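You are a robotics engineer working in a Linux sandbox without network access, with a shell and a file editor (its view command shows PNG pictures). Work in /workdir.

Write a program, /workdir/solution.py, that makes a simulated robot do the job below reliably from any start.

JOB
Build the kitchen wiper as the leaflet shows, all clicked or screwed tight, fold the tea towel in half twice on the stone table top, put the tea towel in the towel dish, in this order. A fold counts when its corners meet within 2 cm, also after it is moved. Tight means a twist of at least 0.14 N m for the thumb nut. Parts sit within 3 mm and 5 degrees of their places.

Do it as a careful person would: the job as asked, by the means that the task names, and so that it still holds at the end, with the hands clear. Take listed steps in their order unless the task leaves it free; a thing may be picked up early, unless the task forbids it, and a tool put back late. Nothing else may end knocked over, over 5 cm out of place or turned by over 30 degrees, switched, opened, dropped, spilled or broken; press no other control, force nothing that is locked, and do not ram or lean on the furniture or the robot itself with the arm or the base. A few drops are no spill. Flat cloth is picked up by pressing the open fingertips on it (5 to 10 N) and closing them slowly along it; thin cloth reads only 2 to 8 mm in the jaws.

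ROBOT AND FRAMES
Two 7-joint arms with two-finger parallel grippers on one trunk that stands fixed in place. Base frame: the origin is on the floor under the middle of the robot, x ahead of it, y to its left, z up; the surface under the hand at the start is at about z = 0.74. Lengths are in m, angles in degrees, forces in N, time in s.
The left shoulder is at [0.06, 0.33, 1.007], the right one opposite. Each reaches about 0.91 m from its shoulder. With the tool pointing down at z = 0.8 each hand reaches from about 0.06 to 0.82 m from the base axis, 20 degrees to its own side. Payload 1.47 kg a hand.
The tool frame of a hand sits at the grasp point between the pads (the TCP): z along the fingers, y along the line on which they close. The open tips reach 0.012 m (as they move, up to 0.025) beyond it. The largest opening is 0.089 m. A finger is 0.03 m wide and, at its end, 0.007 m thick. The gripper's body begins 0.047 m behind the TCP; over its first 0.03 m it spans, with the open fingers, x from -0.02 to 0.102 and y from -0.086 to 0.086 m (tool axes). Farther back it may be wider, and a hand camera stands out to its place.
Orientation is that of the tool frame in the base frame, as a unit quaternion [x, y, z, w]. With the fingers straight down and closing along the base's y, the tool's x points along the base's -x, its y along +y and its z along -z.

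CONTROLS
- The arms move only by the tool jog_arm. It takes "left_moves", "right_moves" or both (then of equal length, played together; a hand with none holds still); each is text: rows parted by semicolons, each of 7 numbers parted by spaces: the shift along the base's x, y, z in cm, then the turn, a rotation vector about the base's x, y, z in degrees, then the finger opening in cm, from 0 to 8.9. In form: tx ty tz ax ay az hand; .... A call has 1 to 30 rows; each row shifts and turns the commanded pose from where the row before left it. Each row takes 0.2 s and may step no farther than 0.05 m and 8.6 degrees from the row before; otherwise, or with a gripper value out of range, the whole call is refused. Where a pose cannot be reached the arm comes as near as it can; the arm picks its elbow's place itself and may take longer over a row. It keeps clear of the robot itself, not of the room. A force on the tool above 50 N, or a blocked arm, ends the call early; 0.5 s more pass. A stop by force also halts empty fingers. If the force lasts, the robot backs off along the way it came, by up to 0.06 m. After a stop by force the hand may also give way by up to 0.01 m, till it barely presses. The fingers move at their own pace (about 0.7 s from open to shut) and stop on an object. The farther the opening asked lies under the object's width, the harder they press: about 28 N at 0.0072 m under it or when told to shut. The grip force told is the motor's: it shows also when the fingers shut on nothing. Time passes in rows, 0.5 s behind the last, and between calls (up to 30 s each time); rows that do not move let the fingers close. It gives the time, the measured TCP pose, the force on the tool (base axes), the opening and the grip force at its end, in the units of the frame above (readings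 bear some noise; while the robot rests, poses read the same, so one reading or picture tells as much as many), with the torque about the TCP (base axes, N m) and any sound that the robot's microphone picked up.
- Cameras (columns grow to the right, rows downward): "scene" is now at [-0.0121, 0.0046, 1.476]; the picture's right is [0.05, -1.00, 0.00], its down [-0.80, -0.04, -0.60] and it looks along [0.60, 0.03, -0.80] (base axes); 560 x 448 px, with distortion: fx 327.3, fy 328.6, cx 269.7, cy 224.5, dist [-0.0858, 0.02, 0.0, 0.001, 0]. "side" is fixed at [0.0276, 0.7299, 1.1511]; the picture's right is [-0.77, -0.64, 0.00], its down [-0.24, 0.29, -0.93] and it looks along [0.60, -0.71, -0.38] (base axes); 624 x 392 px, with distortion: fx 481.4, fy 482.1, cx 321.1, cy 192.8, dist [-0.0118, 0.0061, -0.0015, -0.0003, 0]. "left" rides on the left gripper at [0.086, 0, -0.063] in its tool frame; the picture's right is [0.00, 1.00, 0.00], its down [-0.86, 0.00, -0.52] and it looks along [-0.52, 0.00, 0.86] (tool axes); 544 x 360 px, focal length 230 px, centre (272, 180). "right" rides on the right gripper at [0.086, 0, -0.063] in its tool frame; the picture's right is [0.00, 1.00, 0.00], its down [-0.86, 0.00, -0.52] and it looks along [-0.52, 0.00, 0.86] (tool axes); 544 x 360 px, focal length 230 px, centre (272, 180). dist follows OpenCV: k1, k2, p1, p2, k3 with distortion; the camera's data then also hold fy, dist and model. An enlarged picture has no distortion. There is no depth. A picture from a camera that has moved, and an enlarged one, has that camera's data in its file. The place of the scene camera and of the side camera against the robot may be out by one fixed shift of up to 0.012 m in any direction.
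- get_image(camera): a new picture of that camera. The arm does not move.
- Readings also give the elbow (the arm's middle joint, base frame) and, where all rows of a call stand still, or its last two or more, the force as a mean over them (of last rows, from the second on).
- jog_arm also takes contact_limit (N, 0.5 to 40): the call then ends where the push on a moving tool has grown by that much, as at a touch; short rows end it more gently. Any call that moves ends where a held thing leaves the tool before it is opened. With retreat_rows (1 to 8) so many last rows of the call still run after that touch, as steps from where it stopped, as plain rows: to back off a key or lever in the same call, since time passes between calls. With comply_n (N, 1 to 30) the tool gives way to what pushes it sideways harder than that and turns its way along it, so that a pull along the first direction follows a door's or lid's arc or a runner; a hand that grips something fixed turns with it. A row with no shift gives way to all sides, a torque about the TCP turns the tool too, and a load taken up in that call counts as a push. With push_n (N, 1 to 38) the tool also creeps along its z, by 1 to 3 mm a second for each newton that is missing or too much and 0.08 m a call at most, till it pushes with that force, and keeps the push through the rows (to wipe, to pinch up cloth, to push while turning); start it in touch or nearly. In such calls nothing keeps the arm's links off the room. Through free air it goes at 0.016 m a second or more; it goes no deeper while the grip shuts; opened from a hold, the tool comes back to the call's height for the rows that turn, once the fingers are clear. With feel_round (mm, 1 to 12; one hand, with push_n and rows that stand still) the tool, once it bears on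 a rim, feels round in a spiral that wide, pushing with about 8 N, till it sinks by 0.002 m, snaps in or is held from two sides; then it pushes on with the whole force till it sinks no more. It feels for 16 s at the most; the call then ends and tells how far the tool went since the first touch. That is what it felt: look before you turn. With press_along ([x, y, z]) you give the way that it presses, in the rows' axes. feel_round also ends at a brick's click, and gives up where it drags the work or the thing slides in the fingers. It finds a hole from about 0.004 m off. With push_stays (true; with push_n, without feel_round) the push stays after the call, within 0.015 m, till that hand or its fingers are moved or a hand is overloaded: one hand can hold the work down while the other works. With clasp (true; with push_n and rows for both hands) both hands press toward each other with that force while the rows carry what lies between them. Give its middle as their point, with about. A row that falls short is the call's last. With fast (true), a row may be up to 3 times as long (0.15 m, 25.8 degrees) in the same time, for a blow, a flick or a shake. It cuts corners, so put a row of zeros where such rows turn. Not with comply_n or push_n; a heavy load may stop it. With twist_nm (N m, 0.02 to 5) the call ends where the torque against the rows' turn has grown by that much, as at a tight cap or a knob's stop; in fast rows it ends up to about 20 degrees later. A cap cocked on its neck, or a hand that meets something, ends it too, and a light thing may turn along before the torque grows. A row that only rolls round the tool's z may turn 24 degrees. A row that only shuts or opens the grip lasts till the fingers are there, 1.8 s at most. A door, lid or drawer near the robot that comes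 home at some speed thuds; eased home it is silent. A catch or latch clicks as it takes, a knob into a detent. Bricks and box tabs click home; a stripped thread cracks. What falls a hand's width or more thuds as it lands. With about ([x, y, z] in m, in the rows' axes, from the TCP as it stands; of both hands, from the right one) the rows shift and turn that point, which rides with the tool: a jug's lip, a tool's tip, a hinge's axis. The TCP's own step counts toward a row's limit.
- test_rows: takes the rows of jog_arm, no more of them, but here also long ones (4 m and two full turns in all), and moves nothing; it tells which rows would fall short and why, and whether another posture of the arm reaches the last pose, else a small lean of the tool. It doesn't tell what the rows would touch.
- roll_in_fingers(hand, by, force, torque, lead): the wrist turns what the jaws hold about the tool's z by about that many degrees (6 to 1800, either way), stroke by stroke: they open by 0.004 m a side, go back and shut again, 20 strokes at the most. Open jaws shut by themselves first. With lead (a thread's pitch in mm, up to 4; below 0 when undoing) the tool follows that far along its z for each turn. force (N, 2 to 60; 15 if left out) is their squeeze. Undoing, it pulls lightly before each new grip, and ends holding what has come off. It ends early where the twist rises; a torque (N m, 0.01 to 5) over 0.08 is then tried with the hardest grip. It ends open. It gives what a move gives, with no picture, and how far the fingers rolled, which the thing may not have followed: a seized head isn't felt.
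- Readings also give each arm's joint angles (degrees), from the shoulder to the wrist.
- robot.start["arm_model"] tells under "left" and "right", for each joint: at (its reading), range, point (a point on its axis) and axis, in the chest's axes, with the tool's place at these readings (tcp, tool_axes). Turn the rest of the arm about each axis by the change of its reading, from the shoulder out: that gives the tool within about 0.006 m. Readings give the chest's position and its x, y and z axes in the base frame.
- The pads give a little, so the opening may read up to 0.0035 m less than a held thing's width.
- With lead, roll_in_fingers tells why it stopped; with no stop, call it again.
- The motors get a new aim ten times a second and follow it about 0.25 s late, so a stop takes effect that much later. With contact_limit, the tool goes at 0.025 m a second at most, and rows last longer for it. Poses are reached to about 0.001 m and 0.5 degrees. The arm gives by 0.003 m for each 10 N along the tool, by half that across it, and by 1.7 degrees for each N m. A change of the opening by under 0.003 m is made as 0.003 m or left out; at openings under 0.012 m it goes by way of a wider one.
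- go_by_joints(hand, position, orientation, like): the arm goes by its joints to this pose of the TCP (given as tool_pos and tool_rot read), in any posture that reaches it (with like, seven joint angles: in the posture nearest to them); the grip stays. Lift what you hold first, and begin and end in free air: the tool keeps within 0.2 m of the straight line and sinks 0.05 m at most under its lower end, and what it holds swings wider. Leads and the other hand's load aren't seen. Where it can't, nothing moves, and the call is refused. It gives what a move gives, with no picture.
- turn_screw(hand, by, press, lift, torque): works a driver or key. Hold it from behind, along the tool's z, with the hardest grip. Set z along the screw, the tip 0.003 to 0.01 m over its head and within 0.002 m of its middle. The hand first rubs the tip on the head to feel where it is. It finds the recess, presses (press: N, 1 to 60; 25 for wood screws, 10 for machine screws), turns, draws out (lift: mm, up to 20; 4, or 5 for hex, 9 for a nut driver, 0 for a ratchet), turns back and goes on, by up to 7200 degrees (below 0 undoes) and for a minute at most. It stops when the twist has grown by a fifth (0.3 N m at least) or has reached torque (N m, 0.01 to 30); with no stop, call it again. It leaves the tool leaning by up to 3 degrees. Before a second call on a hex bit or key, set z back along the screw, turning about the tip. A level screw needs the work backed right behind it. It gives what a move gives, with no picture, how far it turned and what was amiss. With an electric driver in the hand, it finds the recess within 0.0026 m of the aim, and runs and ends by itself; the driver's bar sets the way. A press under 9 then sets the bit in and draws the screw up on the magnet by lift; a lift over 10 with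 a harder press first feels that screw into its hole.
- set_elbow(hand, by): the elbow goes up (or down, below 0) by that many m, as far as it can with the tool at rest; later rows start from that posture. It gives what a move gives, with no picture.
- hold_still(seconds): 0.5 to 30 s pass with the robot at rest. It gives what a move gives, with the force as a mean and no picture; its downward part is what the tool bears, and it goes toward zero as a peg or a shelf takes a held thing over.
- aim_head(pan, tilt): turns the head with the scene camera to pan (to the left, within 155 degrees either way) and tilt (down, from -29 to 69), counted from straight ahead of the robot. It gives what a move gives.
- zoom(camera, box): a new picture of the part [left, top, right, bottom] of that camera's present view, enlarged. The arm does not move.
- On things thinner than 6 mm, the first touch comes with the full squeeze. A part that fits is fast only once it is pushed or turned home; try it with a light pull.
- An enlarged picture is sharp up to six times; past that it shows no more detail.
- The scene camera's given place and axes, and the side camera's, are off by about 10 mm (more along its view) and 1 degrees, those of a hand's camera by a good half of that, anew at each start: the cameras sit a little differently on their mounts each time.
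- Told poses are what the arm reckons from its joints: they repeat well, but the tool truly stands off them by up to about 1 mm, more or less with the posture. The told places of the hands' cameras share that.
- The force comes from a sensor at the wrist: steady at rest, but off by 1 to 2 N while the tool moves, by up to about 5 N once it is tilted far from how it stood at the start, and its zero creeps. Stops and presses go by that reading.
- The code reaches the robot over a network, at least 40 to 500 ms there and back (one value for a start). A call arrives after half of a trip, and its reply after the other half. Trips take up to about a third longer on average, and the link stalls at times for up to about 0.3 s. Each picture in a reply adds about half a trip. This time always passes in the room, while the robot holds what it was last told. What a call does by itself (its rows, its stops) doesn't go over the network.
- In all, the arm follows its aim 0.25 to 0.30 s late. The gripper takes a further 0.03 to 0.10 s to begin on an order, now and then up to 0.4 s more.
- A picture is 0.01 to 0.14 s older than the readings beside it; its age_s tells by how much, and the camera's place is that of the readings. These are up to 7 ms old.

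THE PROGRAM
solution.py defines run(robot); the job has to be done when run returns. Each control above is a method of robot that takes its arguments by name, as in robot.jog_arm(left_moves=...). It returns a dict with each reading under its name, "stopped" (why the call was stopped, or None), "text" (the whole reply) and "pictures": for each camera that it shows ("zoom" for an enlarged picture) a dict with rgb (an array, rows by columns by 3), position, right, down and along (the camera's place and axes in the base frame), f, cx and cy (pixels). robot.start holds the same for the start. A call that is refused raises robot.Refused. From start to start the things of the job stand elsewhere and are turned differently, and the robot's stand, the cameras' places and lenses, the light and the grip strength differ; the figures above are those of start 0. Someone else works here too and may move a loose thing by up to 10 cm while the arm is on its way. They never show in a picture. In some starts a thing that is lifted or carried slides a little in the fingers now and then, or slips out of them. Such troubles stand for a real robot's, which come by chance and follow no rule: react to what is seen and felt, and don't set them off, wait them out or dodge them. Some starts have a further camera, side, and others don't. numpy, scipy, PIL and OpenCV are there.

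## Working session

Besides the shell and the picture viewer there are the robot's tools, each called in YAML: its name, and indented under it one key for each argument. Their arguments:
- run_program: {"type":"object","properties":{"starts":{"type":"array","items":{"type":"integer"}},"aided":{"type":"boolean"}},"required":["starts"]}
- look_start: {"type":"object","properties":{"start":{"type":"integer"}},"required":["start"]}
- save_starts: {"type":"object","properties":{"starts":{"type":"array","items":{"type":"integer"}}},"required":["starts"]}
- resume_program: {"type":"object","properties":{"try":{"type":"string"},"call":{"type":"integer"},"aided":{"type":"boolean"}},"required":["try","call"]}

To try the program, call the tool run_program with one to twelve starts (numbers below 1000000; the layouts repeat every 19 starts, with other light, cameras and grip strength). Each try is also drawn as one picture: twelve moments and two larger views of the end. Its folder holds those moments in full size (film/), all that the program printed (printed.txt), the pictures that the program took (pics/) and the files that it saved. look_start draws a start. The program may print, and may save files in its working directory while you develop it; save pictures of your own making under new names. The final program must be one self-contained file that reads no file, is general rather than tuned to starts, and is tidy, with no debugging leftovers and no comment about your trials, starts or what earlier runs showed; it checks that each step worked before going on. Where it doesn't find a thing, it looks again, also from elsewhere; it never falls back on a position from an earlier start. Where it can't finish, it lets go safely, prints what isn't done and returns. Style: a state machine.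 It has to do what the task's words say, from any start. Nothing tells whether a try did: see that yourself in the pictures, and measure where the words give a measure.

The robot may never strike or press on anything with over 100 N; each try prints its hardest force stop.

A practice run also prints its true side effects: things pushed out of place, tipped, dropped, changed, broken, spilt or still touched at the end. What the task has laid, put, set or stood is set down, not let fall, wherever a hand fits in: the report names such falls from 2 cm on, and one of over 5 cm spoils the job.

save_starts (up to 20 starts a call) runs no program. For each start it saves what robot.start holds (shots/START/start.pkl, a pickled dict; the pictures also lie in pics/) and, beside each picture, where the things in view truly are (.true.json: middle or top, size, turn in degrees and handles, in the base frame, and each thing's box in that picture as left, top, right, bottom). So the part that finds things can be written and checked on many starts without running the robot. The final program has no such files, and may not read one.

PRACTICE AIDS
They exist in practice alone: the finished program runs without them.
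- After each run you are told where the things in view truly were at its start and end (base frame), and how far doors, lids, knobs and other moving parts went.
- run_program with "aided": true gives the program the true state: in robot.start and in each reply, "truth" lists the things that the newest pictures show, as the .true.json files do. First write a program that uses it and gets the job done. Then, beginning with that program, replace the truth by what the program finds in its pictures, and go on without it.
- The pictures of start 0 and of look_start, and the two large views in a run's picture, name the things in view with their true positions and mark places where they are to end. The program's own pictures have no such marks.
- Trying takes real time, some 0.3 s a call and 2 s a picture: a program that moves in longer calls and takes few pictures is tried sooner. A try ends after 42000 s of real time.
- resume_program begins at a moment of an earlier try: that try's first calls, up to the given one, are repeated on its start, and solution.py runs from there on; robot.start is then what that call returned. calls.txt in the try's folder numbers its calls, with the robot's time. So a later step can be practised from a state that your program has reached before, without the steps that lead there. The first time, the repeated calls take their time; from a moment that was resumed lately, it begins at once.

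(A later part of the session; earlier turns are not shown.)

```bash
cd /workdir/dev; cat p0_head.py p1_motion.py p2_vision.py
```

```text
"""Build the kitchen wiper, fold the tea towel twice and put it in the towel dish."""
import functools
import itertools
import math
from dataclasses import dataclass, field, replace

import cv2
import numpy as np
from scipy import ndimage, optimize, spatial
from scipy.spatial.transform import Rotation

TABLE_Z = 0.74
MM = 0.001
UP = np.array([0.0, 0.0, 1.0])


class Setback(Exception):
    """A step did not work; the state machine may look again and repeat it."""


class Lost(Setback):
    """A part is not where it should be."""


def unit(vector):
    vector = np.asarray(vector, float)
    return vector / max(np.linalg.norm(vector), 1e-12)


def distance(a, b):
    """Distance of two points as seen from above."""
    return math.hypot(a[0] - b[0], a[1] - b[1])


def wrap(angle, period=360.0):
    return (angle + period / 2) % period - period / 2


def heading(angle):
    return np.array([math.cos(math.radians(angle)), math.sin(math.radians(angle)), 0.0])


def bearing(vector):
    return math.degrees(math.atan2(vector[1], vector[0]))


def at_height(point, z):
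    return np.array([point[0], point[1], z])


def turn_z(angle):
    return Rotation.from_euler("z", angle, degrees=True).as_matrix()


def turn_by(rotation_vector):
    return Rotation.from_rotvec(rotation_vector, degrees=True).as_matrix()


def rotation_vector(matrix):
    return Rotation.from_matrix(matrix).as_rotvec(degrees=True)


@dataclass(frozen=True)
class Frame:
    """Place and axes of a thing, a tool or a camera."""

    pos: np.ndarray
    axes: np.ndarray = field(default_factory=lambda: np.eye(3))

    @classmethod
    def level(cls, pos, yaw=0.0):
        return cls(np.array(pos, float), turn_z(yaw))

    @property
    def yaw(self):
        return bearing(self.axes[:, 0])

    @property
    def tilt(self):
        return math.degrees(math.acos(min(1.0, abs(self.axes[2, 2]))))

    def world(self, points):
        return np.asarray(points, float) @ self.axes.T + self.pos

    def local(self, points):
        return (np.asarray(points, float) - self.pos) @ self.axes

    def inverse(self):
        return Frame(-self.pos @ self.axes, self.axes.T)

    def shifted(self, shift):
        return Frame(self.pos + shift, self.axes)

    def raised(self, height):
        return self.shifted(height * UP)

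    def __matmul__(self, other):
        return Frame(self.world(other.pos), self.axes @ other.axes)


# ---------------------------------------------------------------- arms

FINGERS_DOWN = np.diag([-1.0, 1.0, -1.0])
WIDE_OPEN = 0.089
CAMERA_IN_TOOL = np.array([0.086, 0.0, -0.063])
ROW_SHIFT, ROW_TURN, MAX_ROWS = 0.045, 8.0, 30
ROLL_MARGIN = 28.0


def tool_frame(pos, yaw, lean=(0.0, 0.0, 0.0)):
    """Fingers down, the hand camera looking along `yaw`, then leant by a rotation vector."""
    return Frame(np.array(pos, float), turn_by(lean) @ turn_z(yaw) @ FINGERS_DOWN)


def yaw_and_lean(tool):
    fingers = tool.axes[:, 2]
    lean = unit(np.cross(-UP, fingers)) * math.degrees(math.acos(np.clip(-fingers[2], -1, 1)))
    return bearing(-(turn_by(-lean) @ tool.axes)[:, 0]), lean


def lean_towards(direction, angle):
    """The lean that points the fingers this far out of the vertical, along a bearing."""
    return angle * heading(direction - 90.0)


def tip_length(opening):
    """How far the fingertips reach beyond the tool's grasp point."""
    return np.interp(opening, [0.0, 0.016, 0.03, 0.048, 0.07, 0.089],
                     [0.0247, 0.025, 0.0246, 0.023, 0.0186, 0.0122])


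class Arm:
    """One arm with its gripper. It keeps track of the pose that it was last told."""

    def __init__(self, body, side):
        self.body, self.side = body, side
        self.model = {key: np.array(value, float)
                      for key, value in body.robot.start["arm_model"][side].items()}
        self.chest = Frame(np.array(body.readings["chest position"], float),
                           np.array(body.readings["chest axes"], float).T)
        self.shoulder = self.chest.world(self.model["point"][0])
        self.aim = self.pose
        self.opening = min(self.width, WIDE_OPEN)

    def reading(self, name):
        return self.body.readings[f"{self.side}_{name}"]

    @property
    def pose(self):
        return Frame(np.array(self.reading("tool_pos"), float),
                     Rotation.from_quat(self.reading("tool_rot")).as_matrix())

    @property
    def width(self):
        return self.reading("grip_width")

    @property
    def force(self):
        return np.array(self.reading("contact_force"), float)

    def azimuth(self, point):
        return bearing(np.asarray(point) - self.shoulder)

    def roll(self, tool):
        """The hand's yaw against the arm's direction; the wrist cannot turn through 0."""
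        return (yaw_and_lean(tool)[0] - self.azimuth(tool.world([0, 0, -0.25]))) % 360.0

    def spare_reach(self, tool):
        """How much farther the arm could stretch at this pose; below 0 it cannot take it."""
        if not ROLL_MARGIN <= self.roll(tool) <= 360.0 - ROLL_MARGIN:
            return -1.0
        fingers = tool.axes[:, 2]
        to_wrist = tool.pos - 0.247 * fingers - self.shoulder
        along = to_wrist @ fingers
        across = np.linalg.norm(to_wrist - along * fingers) - 0.076
        return 0.648 - math.hypot(along, across)

    def poses_between(self, start, goal, step):
        (yaw, lean), (goal_yaw, goal_lean) = yaw_and_lean(start), yaw_and_lean(goal)
        turn = wrap(goal_yaw - yaw)
        turn += 360.0 * round((self.roll(goal) - self.roll(start) - turn) / 360.0)
        angle = math.hypot(turn, np.linalg.norm(goal_lean - lean)) * (1 + start.tilt / 200)
        count = max(1, math.ceil(np.linalg.norm(goal.pos - start.pos) / step),
                    math.ceil(angle / ROW_TURN))
        return [tool_frame(start.pos + t * (goal.pos - start.pos), yaw + t * turn,
                           lean + t * (goal_lean - lean))
                for t in np.arange(1, count + 1) / count]

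    def path(self, goals, step=ROW_SHIFT):
        """Poses, a row apart, through the goals; each goal is held for a row."""
        poses = [self.aim]
        for goal in goals:
            poses += self.poses_between(poses[-1], goal, step) + [goal]
        return poses[1:-1]

    def rows(self, poses):
        text = []
        for before, after in zip([self.aim] + poses, poses):
            numbers = [*100 * (after.pos - before.pos),
                       *rotation_vector(after.axes @ before.axes.T), 100 * self.opening]
            text.append(" ".join(f"{number:.4f}" for number in numbers))
        return "; ".join(text)

    def move(self, *goals, step=ROW_SHIFT, opening=None, **options):
        if opening is not None:
            self.opening = min(opening, WIDE_OPEN)
        return self.body.play({self: self.path(goals, step)}, **options)

    def stay(self, rows=1, opening=None, **options):
        if opening is not None:
            self.opening = min(opening, WIDE_OPEN)
        return self.body.play({self: [self.aim] * rows}, **options)

    def reach(self, *goals, **options):
        """Move through free air, and insist on arriving."""
        reply = self.move(*goals, **options)
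        if reply["stopped"] or np.linalg.norm(self.pose.pos - goals[-1].pos) > 0.006:
            raise Setback(f"the {self.side} hand did not get where it was sent")

    def lower(self, goal, limit, step=0.005):
        """Go towards the goal until a touch; returns the height that is left."""
        self.move(goal, step=step, contact_limit=limit)
        return self.pose.pos[2] - goal.pos[2]

    def come_down_to(self, goal):
        """Descend to the goal and make up for what the joints' friction keeps it off."""
        self.reach(goal, step=0.006)
        pose = self.pose
        self.move(Frame(2 * goal.pos - at_height(pose.pos, goal.pos[2]), goal.axes @ pose.axes.T @ goal.axes))

    def take_posture(self, goal):
        """Go to the goal by the joints, into the posture with the elbow up."""
        sign = self.model["axis"][0][2]
        roll = self.roll(goal) - 180.0
        like = [sign * self.azimuth(goal.pos), 0.0, 0.0, 120.0, 0.0, 60.0, -sign * roll]
        self.body.call("go_by_joints", hand=self.side, position=goal.pos.tolist(), like=like,
                       orientation=Rotation.from_matrix(goal.axes).as_quat().tolist())
        self.aim = goal if np.linalg.norm(self.pose.pos - goal.pos) < 3 * MM else self.pose


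class Body:
    """The robot's controls and its latest readings."""

    def __init__(self, robot):
        self.robot = robot
        self.readings = dict(robot.start)
        self.left, self.right = Arm(self, "left"), Arm(self, "right")
        self.arms = (self.left, self.right)

    def other(self, arm):
        return self.right if arm is self.left else self.left

    def call(self, control, **arguments):
        try:
            reply = getattr(self.robot, control)(**arguments)
        except self.robot.Refused as refusal:
            raise Setback(f"{control} was refused: {refusal}") from refusal
        self.readings.update(reply)
        return reply

    def play(self, paths, **options):
        """Play a list of poses for one arm or for both, until its end or a stop."""
        length = max(map(len, paths.values()))
        paths = {arm: poses + poses[-1:] * (length - len(poses)) for arm, poses in paths.items()}
        for first in range(0, length, MAX_ROWS):
            parts = {arm: poses[first:first + MAX_ROWS] for arm, poses in paths.items()}
            moves = {f"{arm.side}_moves": arm.rows(poses) for arm, poses in parts.items()}
            reply = self.call("jog_arm", **moves, **options)
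            for arm, poses in parts.items():
                arm.aim = poses[-1]
                astray = np.linalg.norm(arm.pose.pos - arm.aim.pos) > 4 * MM
                if reply["stopped"] or astray or "push_n" in options:
                    arm.aim = arm.pose
            if reply["stopped"]:
                break
        return reply


# ---------------------------------------------------------------- pictures and outlines

CAMERA_AXES = np.array([[0.0, -0.8565, -0.5162], [1.0, 0.0, 0.0], [0.0, -0.5162, 0.8565]])
NOMINAL_MOUNT = Frame(CAMERA_IN_TOOL, CAMERA_AXES)
NO_ERROR = Frame(np.zeros(3))

# Mixes of red, green and blue that are high on a part and low round it. The table is (1, 1, 1).
RED, YELLOW, BLUE = (1.0, -1.0, 0.0), (0.5, 0.5, -1.0), (-1.2, 0.0, 2.0)
BRIGHT, DARK = (0.33, 0.34, 0.33), (-0.33, -0.34, -0.33)


def ring(radius, z, x=0.0, y=0.0, count=32):
    """Points of a level circle; lengths in mm."""
    angles = np.linspace(0, 2 * np.pi, count, endpoint=False)
    return np.c_[x + radius * np.cos(angles), y + radius * np.sin(angles), np.full(count, z)] * MM


def turned(profile, x=0.0, y=0.0, count=32):
    """A convex solid of revolution from (radius, height) pairs in mm."""
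    return np.vstack([ring(radius, z, x, y, count) for radius, z in profile])


def block(xs, ys, zs):
    """The corners of a box; lengths in mm."""
    return np.array(list(itertools.product(xs, ys, zs)), float) * MM


def gripper_blocks(opening):
    """Boxes round the fingers, their links and the gripper's body, in the tool frame."""
    half, tip = opening / 2 / MM, tip_length(opening) / MM
    blocks = [block((-40, 38), (-45, 45), (-120, -62))]
    for side in (-1, 1):
        blocks.append(block((-16, 16), (side * half, side * (half + 9)), (tip - 60, tip)))
        blocks.append(block((-17, 17), (side * (half + 4), side * (half + 30)), (-70, tip - 40)))
    return blocks


@dataclass
class Shape:
    """Convex solids whose outline shows in a picture, holes in them, and solids that only hide."""

    solids: list
    mixes: tuple
    holes: list = field(default_factory=list)
    blinds: list = field(default_factory=list)

    @property
    def points(self):
        return np.vstack(self.solids + self.holes)


def inside_convex(polygon, points, margin):
    """Which points lie in a counter-clockwise convex polygon that is grown by the margin."""
    edges = np.roll(polygon, -1, axis=0) - polygon
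    normals = np.c_[edges[:, 1], -edges[:, 0]] / (np.hypot(*edges.T)[:, None] + 1e-9)
    return (points @ normals.T - (polygon * normals).sum(axis=1)).max(axis=1) < margin


def hull_order(pixels):
    return cv2.convexHull(pixels.astype(np.float32), returnPoints=False)[:, 0]


class View:
    """A picture with its camera's geometry and with colours relative to the table top."""

    def __init__(self, picture, error=NO_ERROR, opening=None, white=None):
        axes = np.array([picture[axis] for axis in ("right", "down", "along")], float).T
        self.told = Frame(np.array(picture["position"], float),
                          Rotation.from_matrix(axes).as_matrix())
        self.camera = self.told @ error
        self.focal = float(picture["f"])
        self.centre = np.array([picture["cx"], picture["cy"]], float) - 0.5
        self.rgb = np.asarray(picture["rgb"])[..., :3].astype(np.float32)
        self.size = np.array(self.rgb.shape[1::-1])
        self.tool = self.told @ NOMINAL_MOUNT.inverse()
        self.blinds = [] if opening is None else [self.tool.world(points)
                                                  for points in gripper_blocks(opening)]
        self.picture, self.opening = picture, opening
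        self.white = self.table_colour() if white is None else white
        self.colour = self.rgb / self.white

    def table_colour(self):
        pixels = cv2.blur(self.rgb, (5, 5))[::4, ::4].reshape(-1, 3) + 1.0
        red, green, blue = pixels.T
        stone = (abs(red / green - 1.05) < 0.14) & (abs(blue / green - 0.89) < 0.13) & (green > 60)
        if stone.mean() < 0.02:
            return np.array([135.0, 130.0, 118.0], np.float32)
        return np.median(pixels[stone], axis=0)

    def project(self, points, camera=None):
        local = (camera or self.camera).local(points)
        return self.centre + self.focal * local[..., :2] / np.maximum(local[..., 2:], 0.005)

    def rays(self, pixels):
        flat = (np.asarray(pixels, float) - self.centre) / self.focal
        return np.concatenate([flat, np.ones_like(flat[..., :1])], axis=-1) @ self.camera.axes.T

    def on_level(self, pixels, z):
        """Where the rays through these pixels meet a level plane."""
        rays = self.rays(pixels)
        return self.camera.pos + rays * (z - self.camera.pos[2]) / np.minimum(rays[..., 2:], -1e-3)

    def pixel_size(self, point):
        return self.camera.local(point)[2] / self.focal

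    def hull(self, points):
        pixels = self.project(points)
        return pixels[hull_order(pixels)]

    def shows(self, pixels, blinds=(), border=2.0):
        """Which pixels lie in the picture and behind neither the gripper nor the blinds."""
        free = np.all((pixels > border) & (pixels < self.size - 1 - border), axis=1)
        for points in [*self.blinds, *blinds]:
            free &= ~inside_convex(self.hull(points), pixels, 3.0)
        return free

    def outline(self, shape, frame, blinds=(), count=260):
        """Points on a shape's visible outline, each as weights of two of the shape's points."""
        pieces = shape.solids + shape.holes
        pixels = self.project(frame.world(shape.points))
        firsts = np.cumsum([0] + [len(piece) for piece in pieces])
        loops = [first + hull_order(pixels[first:last]) for first, last in zip(firsts, firsts[1:])]
        start = np.concatenate(loops)
        end = np.concatenate([np.roll(loop, -1) for loop in loops])
        owner = np.concatenate([np.full(len(loop), index) for index, loop in enumerate(loops)])
        edges = pixels[end] - pixels[start]
        lengths = np.hypot(*edges.T) + 1e-9
        marks = np.cumsum(lengths)
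        along = np.arange(1.0, marks[-1], max(1.5, min(marks[-1] / count, 6.0)))
        edge = np.searchsorted(marks, along)
        share = (1 - (marks[edge] - along) / lengths[edge])[:, None]
        start, end, owner = start[edge], end[edge], owner[edge]
        normals = np.c_[edges[edge, 1], -edges[edge, 0]] / lengths[edge, None]
        normals[owner >= len(shape.solids)] *= -1
        places = self.project(frame.world(shape.points[start] * (1 - share)
                                          + shape.points[end] * share))
        keep = self.shows(places, [*blinds, *map(frame.world, shape.blinds)])
        for index, loop in enumerate(loops[:len(shape.solids)]):
            others = (owner != index) & (owner < len(shape.solids))
            keep &= ~(others & inside_convex(pixels[loop], places, 1.0))
        return start[keep], end[keep], share[keep], places[keep], normals[keep]

    def edges_near(self, places, normals, mixes, reach):
        """Along each normal, the offset and the height of the best step out of the part."""
        blur = max(0.8, reach / 10)
        offsets = np.arange(-math.ceil(reach) - 1, math.ceil(reach) + 1.1, 0.5)
        grid = (places[:, None] + offsets[:, None] * normals[:, None]).astype(np.float32)
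        profiles = cv2.remap(cv2.GaussianBlur(self.colour, (0, 0), blur), grid[..., 0],
                             grid[..., 1], cv2.INTER_LINEAR, borderMode=cv2.BORDER_REPLICATE)
        falls = (profiles[:, :-4] - profiles[:, 4:]) @ np.array(mixes).T
        falls, offsets = falls.max(axis=2) * (blur + 0.7), offsets[2:-2]
        best = np.argmax(falls[:, 1:-1] * (1 - 0.4 * (offsets[1:-1] / reach) ** 2), axis=1) + 1
        before, peak, after = (falls[np.arange(len(best)), best + k] for k in (-1, 0, 1))
        bend = np.minimum(before - 2 * peak + after, -1e-6)
        return offsets[best] + 0.5 * np.clip((before - after) / (2 * bend), -1, 1), peak


@dataclass
class Match:
    """Outline points of a shape and the edges that were found for them in one view."""

    view: View
    points: np.ndarray
    normals: np.ndarray
    targets: np.ndarray
    sought: int
    pixel: float

    @classmethod
    def find(cls, view, shape, frame, reach, blinds=()):
        start, end, share, places, normals = view.outline(shape, frame, blinds)
        points = shape.points[start] * (1 - share) + shape.points[end] * share
        pixel = max(view.pixel_size(frame.world(shape.points.mean(axis=0))), 0.05 * MM)
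        if len(points) == 0:
            return cls(view, points, normals, places, 0, pixel)
        offsets, heights = view.edges_near(places, normals, shape.mixes, max(reach / pixel, 2.0))
        clear = heights > 0.07
        targets = places + offsets[:, None] * normals
        return cls(view, points[clear], normals[clear], targets[clear], len(points), pixel)

    def misses(self, frame, camera=None):
        """How far the outline lies from the edges, in mm."""
        places = self.view.project(frame.world(self.points), camera)
        return ((places - self.targets) * self.normals).sum(axis=1) * self.pixel / MM

    def hits(self, frame):
        return int(np.sum(abs(self.misses(frame)) < max(0.45, 0.9 * self.pixel / MM)))


def nudged(frame, change):
    """The frame shifted (mm) and turned (degrees) about its own origin, in the base's axes."""
    return Frame(frame.pos + np.asarray(change[:3]) * MM, turn_by(change[3:]) @ frame.axes)


ON_TABLE = (30.0, 30.0, 0.0, 0.0, 0.0, 20.0)


def fit_shape(shape, frame, views, freedom=ON_TABLE, reach=4 * MM, blinds=()):
    """Move a shape until its outline lies on the edges; returns its frame and the share that fits.

    `freedom` is the expected error of the guess in x, y, z (mm) and about x, y, z (degrees).
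    """
    freedom = np.array(freedom, float)
    free = freedom > 0
    guess, values = frame, np.zeros(free.sum())

    def placed(values):
        change = np.zeros(6)
        change[free] = values
        return nudged(guess, change)

    def residuals(values):
        frame = placed(values)
        return np.concatenate([match.misses(frame) for match in matches]
                              + [0.5 * values / freedom[free]])

    for span in np.geomspace(reach, 0.7 * MM, 4):
        matches = [Match.find(view, shape, frame, span, blinds) for view in views]
        if sum(len(match.points) for match in matches) < 12:
            return frame, 0.0
        values = optimize.least_squares(residuals, values, loss="cauchy", max_nfev=25,
                                        f_scale=span / MM / 4).x
        frame = placed(values)
    return frame, sum(m.hits(frame) for m in matches) / sum(m.sought for m in matches)
```

```bash
cd /workdir/dev; cat p3_parts.py
```

```text
# ---------------------------------------------------------------- the wiper's parts
# All parts have z = 0 at their underside. In the head's frame x runs along the head and y
# towards the end of the handle. Lengths in this section are in mm.

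STUDS, PEGS = (-24, 24), (-108, -68, 68, 108)
PAD_PEGS, EYE = (102, 138), 186


def rounded_section(y, half_width, bottom, top, radius):
    """A cross-section of the handle, with rounded corners."""
    return np.array([[side * (half_width - radius + radius * math.cos(angle)), y,
                      level + way * radius * math.sin(angle)]
                     for side in (-1, 1) for way, level in ((-1, bottom + radius), (1, top - radius))
                     for angle in np.radians([0, 30, 60, 90])]) * MM


def stud(x, bottom):
    return turned([(2.9, bottom), (2.9, 32.5), (1.8, 34)], x, count=12)


def peg(x, bottom):
    return turned([(3, bottom), (3, 25), (2.2, 25.8)], x, count=12)


HEAD_PLATE = np.vstack([block((-120, 120), (-15, 15), (1, 6)), block((-119, 119), (-14, 14), (0, 7))])
STRIP_LIP = block((-120.5, 120.5), (15, 20), (0, 11))
HANDLE_SOLIDS = [
    np.vstack([block((-36.9, 36.9), (-14.5, 14.3), (19.3, 24)), block((-11, 11), (44.8,), (19.3, 24))]),
    np.vstack([rounded_section(y, 10.6, 8.5, 24, 1.5) for y in (36.8, 68)]),
    np.vstack([rounded_section(y, half, 0, 24, 5.5)
               for y, half in ((62, 11.2), (100, 16.9), (140.5, 16.9), (171.6, 13.6))]),
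    turned([(16, 0), (16, 15.6)], 0, EYE)]


@dataclass(frozen=True, eq=False)
class Kind:
    """A kind of part: how it looks, where its body is, and how it is gripped."""

    name: str
    count: int
    shape: Shape
    body: list
    colour: str
    height: float
    grip_width: float
    grip_point: tuple = (0, 0)
    grip_floor: float = 0.8
    long_axis: float = None
    grip_yaw: float = 0
    reversible: bool = False

    @property
    def is_round(self):
        return self.long_axis is None

    def tops(self):
        """Points that cover the top of each of its solids."""
        points = []
        for solid in self.body:
            outline = solid[hull_order(solid[:, :2] / MM), :2]
            grid = np.stack(np.meshgrid(*(np.linspace(low, high, math.ceil((high - low) / 0.003) + 1)
                                          for low, high in zip(outline.min(axis=0), outline.max(axis=0)))), axis=-1)
            grid = np.vstack([outline, grid.reshape(-1, 2)])
            grid = grid[inside_convex(outline / MM, grid / MM, 0.1)]
            points.append(np.c_[grid, np.full(len(grid), solid[:, 2].max())])
        return np.vstack(points)


def round_kind(name, count, profile, mixes, colour, shape=None, **grip):
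    solid = turned(profile)
    radii, heights = zip(*profile)
    return Kind(name, count, shape or Shape([solid], mixes), [solid], colour, max(heights),
                2 * max(radii), **grip)


HEAD = Kind("wiper head", 1,
            Shape([HEAD_PLATE] + [peg(x, 7) for x in PEGS], (RED,), blinds=[stud(x, 7) for x in STUDS]),
            [HEAD_PLATE] + [stud(x, 7) for x in STUDS] + [peg(x, 7) for x in PEGS],
            "red", 7, 30, long_axis=0, reversible=True)
STRIP = Kind("rubber strip", 1,
             Shape([block((-120.5, 120.5), (-28, 17), (4,))], (BLUE,),
                   [ring(3.65, 4, x) for x in STUDS + PEGS], [STRIP_LIP]),
             [block((-120.5, 120.5), (-28, 20), (0, 4)), STRIP_LIP],
             "blue", 4, 4, grip_point=(0, 18), grip_floor=5, long_axis=0)
BAR = Kind("clamp bar", 1,
           Shape([block((-120, 120), (-14.5, 14.5), (0, 8))], (RED,),
                 [ring(3.6, 8, x) for x in STUDS + PEGS]),
           [block((-120, 120), (-14.5, 14.5), (0, 8))], "red", 8, 29, long_axis=0, reversible=True)
HANDLE = Kind("wiper handle", 1,
              Shape(HANDLE_SOLIDS, (RED,), [ring(3.7, 24, x) for x in STUDS] + [ring(7.9, 15.5, 0, EYE)]),
              HANDLE_SOLIDS, "red", 20, 34, grip_point=(0, 120), grip_floor=4, long_axis=90, grip_yaw=90)
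BUTTON = round_kind("black button", 4, [(7.9, 0), (7.9, 8.8), (6, 10.8)], (DARK,), "black")
NUT = round_kind("thumb nut", 2, [(10.65, 0), (10.65, 12)], (YELLOW,), "yellow")
PAD = round_kind("grip pad", 2, [(12.5, 0), (12.5, 8), (10.7, 9.8)], ((-2, 0, 2), DARK), "blue")
EYELET = round_kind("hanging eyelet", 1, [(10.8, 0), (10.8, 18)], (), "white", grip_floor=10,
                    shape=Shape([ring(10.75, 17.6)], (BRIGHT,), [ring(4.4, 17)]))
KINDS = (HEAD, STRIP, BAR, HANDLE, BUTTON, NUT, PAD, EYELET)


@dataclass(eq=False)
class Part:
    kind: Kind
    frame: Frame
    merit: float = 0.0

    @property
    def middle(self):
        return self.frame.world(np.array([*self.kind.grip_point, self.kind.height / 2]) * MM)

    @property
    def solids(self):
        return [self.frame.world(points) for points in self.kind.body]

    @property
    def tops(self):
        return self.frame.world(self.kind.tops)

    def covers(self, point):
        return np.hypot(*(self.tops - point)[:, :2].T).min() < 4 * MM


@dataclass(frozen=True, eq=False)
class Seat:
    """A step of the leaflet: a part's place on the head, and the turns that it may have there.

    `entry` is the height over that place at which the part first meets its pegs, and `aside` is
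    where to hold it so that the hand camera can see past it.
    """

    kind: Kind
    place: tuple
    turns: tuple
    entry: float
    aside: tuple = (0, 0, 0)

    def frames(self, head):
        return [head @ Frame.level(np.array(self.place) * MM, turn) for turn in self.turns]

    @property
    def solids(self):
        return Part(self.kind, self.frames(NO_ERROR)[0]).solids


ANY_TURN = (0, 90, 180, 270)
SEATS = [Seat(STRIP, (0, 0, 7), (0,), 27, (0, -48, 0)), Seat(BAR, (0, 0, 11), (0, 180), 23, (0, -48, 0)),
         *(Seat(BUTTON, (x, 0, 19), (0, 180), 7) for x in (-68, 68, -108, 108)),
         Seat(HANDLE, (0, 0, 0), (0,), 15, (0, -110, 25)),
         *(Seat(NUT, (x, 0, 24), ANY_TURN, 10) for x in STUDS),
         *(Seat(PAD, (0, y, 24), (90, 270), 5) for y in PAD_PEGS),
         Seat(EYELET, (0, EYE, 7), ANY_TURN, 9)]
HANDLE_STEP = [seat.kind for seat in SEATS].index(HANDLE)


def work_kind(count):
    """The wiper after so many steps, known by the outline of its uppermost long part."""
    if count == 0:
        return HEAD
    added = [solid for seat in SEATS[:count] for solid in seat.solids]
    small = [solid for seat in SEATS[:count] if seat.kind.is_round for solid in seat.solids]
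    posts = [stud(x, 11) for x in STUDS] + [peg(x, 11) for x in PEGS]
    bar = np.vstack([block((-120, 120), (-14.5,), (11, 19)), block((-120, 120), (14.5,), (18, 19))])
    wiper = replace(HEAD, name="wiper", body=HEAD.body + added, grip_width=53.8, grip_floor=21, grip_yaw=90)
    if count == 1:
        shape = Shape([block((-120.5, 120.5), (-28, 17), (11,))], (BLUE,), blinds=posts + added[1:])
        return replace(wiper, shape=shape, colour="blue", height=11, reversible=False)
    if count <= HANDLE_STEP:
        return replace(wiper, shape=Shape([bar], (RED,), blinds=posts + small), height=19)
    shape = Shape([bar] + HANDLE_SOLIDS, (RED,), blinds=posts + small)
    return replace(HANDLE, name="wiper", body=wiper.body, shape=shape)


WORK_KINDS = [work_kind(count) for count in range(len(SEATS) + 1)]


# ---------------------------------------------------------------- finding things


def disc(radius):
    span = np.arange(-math.ceil(radius), math.ceil(radius) + 1)
    return (np.hypot(*np.meshgrid(span, span)) <= radius).astype(np.uint8)


class Plan:
    """A view redrawn as seen from straight above; rows run along x and columns along y."""

    def __init__(self, view, low, high, z, step=MM, blinds=()):
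        self.view, self.low, self.z, self.step = view, np.array(low[:2], float), z, step
        rows, columns = (np.arange(a, b, step) for a, b in zip(low[:2], high[:2]))
        points = np.stack(np.broadcast_arrays(rows[:, None], columns, z), axis=-1)
        u, v = np.moveaxis(view.project(points).astype(np.float32), -1, 0)
        free = np.full(view.rgb.shape[:2], 255, np.uint8)
        for blind in [*view.blinds, *blinds]:
            cv2.fillConvexPoly(free, np.clip(view.hull(blind), -2e4, 2e4).astype(np.int32), 0)
        rays = points - view.camera.pos
        steep = -rays[..., 2] > 0.45 * np.hypot(rays[..., 0], rays[..., 1])
        self.seen = steep & (cv2.remap(free, u, v, cv2.INTER_LINEAR) == 255)
        shrink = max(0.5, 0.4 * step / view.pixel_size(view.on_level(view.size / 2, z)))
        self.raw = cv2.remap(cv2.GaussianBlur(view.colour, (0, 0), shrink), u, v, cv2.INTER_LINEAR)
        self.colour = self.raw / self.bare_top()

    def bare_top(self):
        """The colour that the table top has at each place, shadows included."""
        red, green, blue = np.moveaxis(self.raw, -1, 0)
        stone = self.seen & (green > 0.62) & (abs(red - green) < 0.08) & (abs(blue - green + 0.03) < 0.1)
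        size = (int(0.07 / self.step) | 1,) * 2
        weight = stone.astype(np.float32)
        total = cv2.blur(self.raw * weight[..., None], size)
        return (total + 0.02) / (cv2.blur(weight, size)[..., None] + 0.02)

    def point(self, column, row):
        return np.array([*(self.low + self.step * np.array([row, column])), self.z])

    def points(self, mask):
        return np.c_[self.low + self.step * np.argwhere(mask), np.full(int(mask.sum()), self.z)]

    def pixels(self, points):
        return ((np.asarray(points)[..., :2] - self.low) / self.step)[..., ::-1]

    def mask(self, colour):
        red, green, blue = np.moveaxis(self.colour, -1, 0)
        if colour == "red":
            found = (red - green > 0.3) & (green - blue < 0.28) & (red > 1.45 * green)
        elif colour == "yellow":
            found = (green - blue > 0.28) & (red > 0.97 * green)
        elif colour == "blue":
            found = blue - red > 0.09 + 0.05 * green
        elif colour == "green":
            found = (green - red > 0.055 * (green + 0.1)) & (green - blue > 0.11 * (green + 0.1)) & (green < 0.8)
        elif colour == "dull":
            found = (green < 0.68) & (red < green + 0.06)
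        elif colour == "black":
            found = (self.colour.max(axis=2) < 0.58) & (red < green + 0.1) & (blue > 0.8 * green)
        else:
            found = self.white_rings()
        return found & self.seen

    def white_rings(self):
        """Discs round the places where a bright ring encloses a darker hole."""
        light = self.colour[..., 2] * 0.5 + self.colour[..., 1] * 0.5
        scale = MM / self.step
        hole, inner, outer = (np.pad(disc(r * scale), math.ceil(10 * scale) - math.ceil(r * scale))
                              .astype(np.float32) for r in (3, 6, 10))
        band = (outer - inner) / (outer - inner).sum()
        rim = cv2.filter2D(light, -1, band)
        unevenness = np.sqrt(np.maximum(cv2.filter2D(light ** 2, -1, band) - rim ** 2, 0))
        depth = rim - cv2.filter2D(light, -1, hole / hole.sum())
        tint = cv2.filter2D(abs(self.colour[..., 0] - self.colour[..., 2]), -1, band)
        cores = (rim > 1.04) & (depth > 0.2 + unevenness) & (tint < 0.2)
        return cv2.dilate(cores.astype(np.uint8), disc(9 * scale)) > 0


def blobs(mask, smallest, largest=np.inf):
    """The connected patches of a mask whose area in pixels lies between the bounds."""
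    count, labels, stats, _ = cv2.connectedComponentsWithStats(mask.astype(np.uint8))
    return [labels == index for index in range(1, count)
            if smallest <= stats[index, cv2.CC_STAT_AREA] <= largest]


def round_guesses(kind, plan):
    radius = kind.grip_width / 2 * MM / plan.step
    mask = cv2.morphologyEx(plan.mask(kind.colour).astype(np.uint8), cv2.MORPH_CLOSE, disc(radius / 3))
    mask = cv2.morphologyEx(mask, cv2.MORPH_OPEN, disc(radius / 2))
    for blob in blobs(mask, 1.2 * radius ** 2, 9 * radius ** 2):
        yield Frame.level(at_height(plan.points(blob).mean(axis=0), TABLE_Z))


def main_directions(plan, blob):
    """The bearings of a patch's long axis and of its longest straight sides."""
    points = plan.points(blob)[:, :2]
    directions = [bearing(np.linalg.eigh(np.cov(points.T))[1][:, 1])]
    contour = max(cv2.findContours(blob.astype(np.uint8), cv2.RETR_EXTERNAL, cv2.CHAIN_APPROX_NONE)[0], key=len)
    corners = cv2.approxPolyDP(contour, 6 * MM / plan.step, True)[:, 0, ::-1] * plan.step
    for side in sorted(np.roll(corners, 1, axis=0) - corners, key=np.linalg.norm, reverse=True)[:6]:
        if np.linalg.norm(side) > 0.06 and all(abs(wrap(bearing(side) - known, 180)) > 4 for known in directions):
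            directions.append(bearing(side))
    return directions


def long_guesses(kind, plan):
    """Slide the part's footprint over each large patch of its colour."""
    mask = cv2.morphologyEx(plan.mask(kind.colour).astype(np.uint8), cv2.MORPH_CLOSE, disc(2 * MM / plan.step))
    half = round(0.21 / plan.step)
    for blob in blobs(mask, 0.0025 / plan.step ** 2):
        signs = np.where(blob, 1.0, -1.0 * (plan.seen & (mask == 0))).astype(np.float32)
        left, top, width, height = cv2.boundingRect(blob.astype(np.uint8))
        signs = np.pad(signs, 2 * half)[top:top + height + 4 * half, left:left + width + 4 * half]
        guesses = []
        for direction, flip in itertools.product(main_directions(plan, blob), (0, 180)):
            turn = Frame.level([0, 0, 0], direction - kind.long_axis + flip)
            footprint = np.zeros((2 * half + 1,) * 2, np.uint8)
            for solid in kind.shape.solids:
                pixels = turn.world(solid)[:, 1::-1] / plan.step + half
                cv2.fillConvexPoly(footprint, pixels[hull_order(pixels)].round().astype(np.int32), 1)
            stencil = 1.5 * footprint - 0.5 * cv2.dilate(footprint, disc(8 * MM / plan.step))
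            scores = cv2.matchTemplate(signs, stencil.astype(np.float32), cv2.TM_CCORR)
            _, score, _, (column, row) = cv2.minMaxLoc(scores / abs(stencil).sum())
            place = plan.point(left + column - half, top + row - half)
            guesses.append((score, Frame(at_height(place, TABLE_Z), turn.axes)))
        guesses.sort(key=lambda guess: -guess[0])
        for score, frame in guesses[:1 if kind.long_axis else 4]:
            if score > max(0.42, guesses[0][0] - 0.15):
                yield frame


def has_studs(view, frame):
    """Tells the head, with two grey studs among its red pegs, from the clamp bar."""
    def redness(xs):
        pixels = view.project(frame.world(block(xs, (0,), (11, 14, 17))))
        columns, rows = pixels[view.shows(pixels)].round().astype(int).T
        red, green, _ = view.colour[rows, columns].T
        return np.mean((red - green) / (red + green + 0.1)) if len(rows) else np.nan
    return bool(redness(PEGS) - redness(STUDS) > 0.17)


def find_parts(view, kinds, low, high, blinds=(), freedom=ON_TABLE):
    """The parts of these kinds that the view shows between two corners of the table."""
    found, plans = [], {}
    for kind in kinds:
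        z = TABLE_Z + (kind.height if kind is EYELET or not kind.is_round else kind.height / 2) * MM
        style = (round(z / 0.01), MM if kind.is_round else 2 * MM)
        if style not in plans:
            plans[style] = Plan(view, low, high, z, style[1], blinds)
        guesses = (round_guesses if kind.is_round else long_guesses)(kind, plans[style])
        parts = [Part(kind, *fit_shape(kind.shape, guess, [view], freedom,
                                       (2.5 if kind.is_round else 6) * MM, blinds)) for guess in guesses]
        for part in sorted(parts, key=lambda part: -part.merit):
            repeated = any(other.kind is kind and distance(other.middle, part.middle) < 0.02 for other in found)
            mistaken = kind in (HEAD, BAR) and has_studs(view, part.frame) != (kind is HEAD)
            if part.merit > 0.5 and not repeated and not mistaken:
                found.append(part)
    return found


def mount_error(parts, views, measured=False):
    """How a hand camera really sits, so that all its views agree on where the parts lie.

    The parts' places are solved for as well, unless they have been measured before.
    """
    matches = []
    for (index, part), view in itertools.product(enumerate(parts), views):
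        frame, merit = fit_shape(part.kind.shape, part.frame, [view], (20, 20, 15, 0.7, 0.7, 10), 12 * MM)
        match = Match.find(view, part.kind.shape, frame, MM)
        if merit > 0.6 and len(match.points) > 60:
            matches.append((index, match))

    def misses(values):
        error = nudged(NO_ERROR, values[:6])
        placed = [nudged(part.frame, [0, 0, 0, 0, 0, 0] if measured else [x, y, 0, 0, 0, yaw])
                  for part, (x, y, yaw) in zip(parts, values[6:].reshape(-1, 3))]
        return np.concatenate([match.misses(placed[index], match.view.told @ error) for index, match in matches]
                              + [0.01 * values])

    if len({match.view.told.pos.tobytes() for _, match in matches}) < (2 if measured else 3):
        raise Setback("too few clear views to find out how the hand camera sits")
    values = optimize.least_squares(misses, np.zeros(6 + 3 * len(parts)), loss="soft_l1").x
    result = optimize.least_squares(misses, values, loss="cauchy", f_scale=0.5)
    if np.median(abs(result.fun)) > 0.6:
        raise Setback("the views of the hand camera do not agree")
    return nudged(NO_ERROR, result.x[:6])
```

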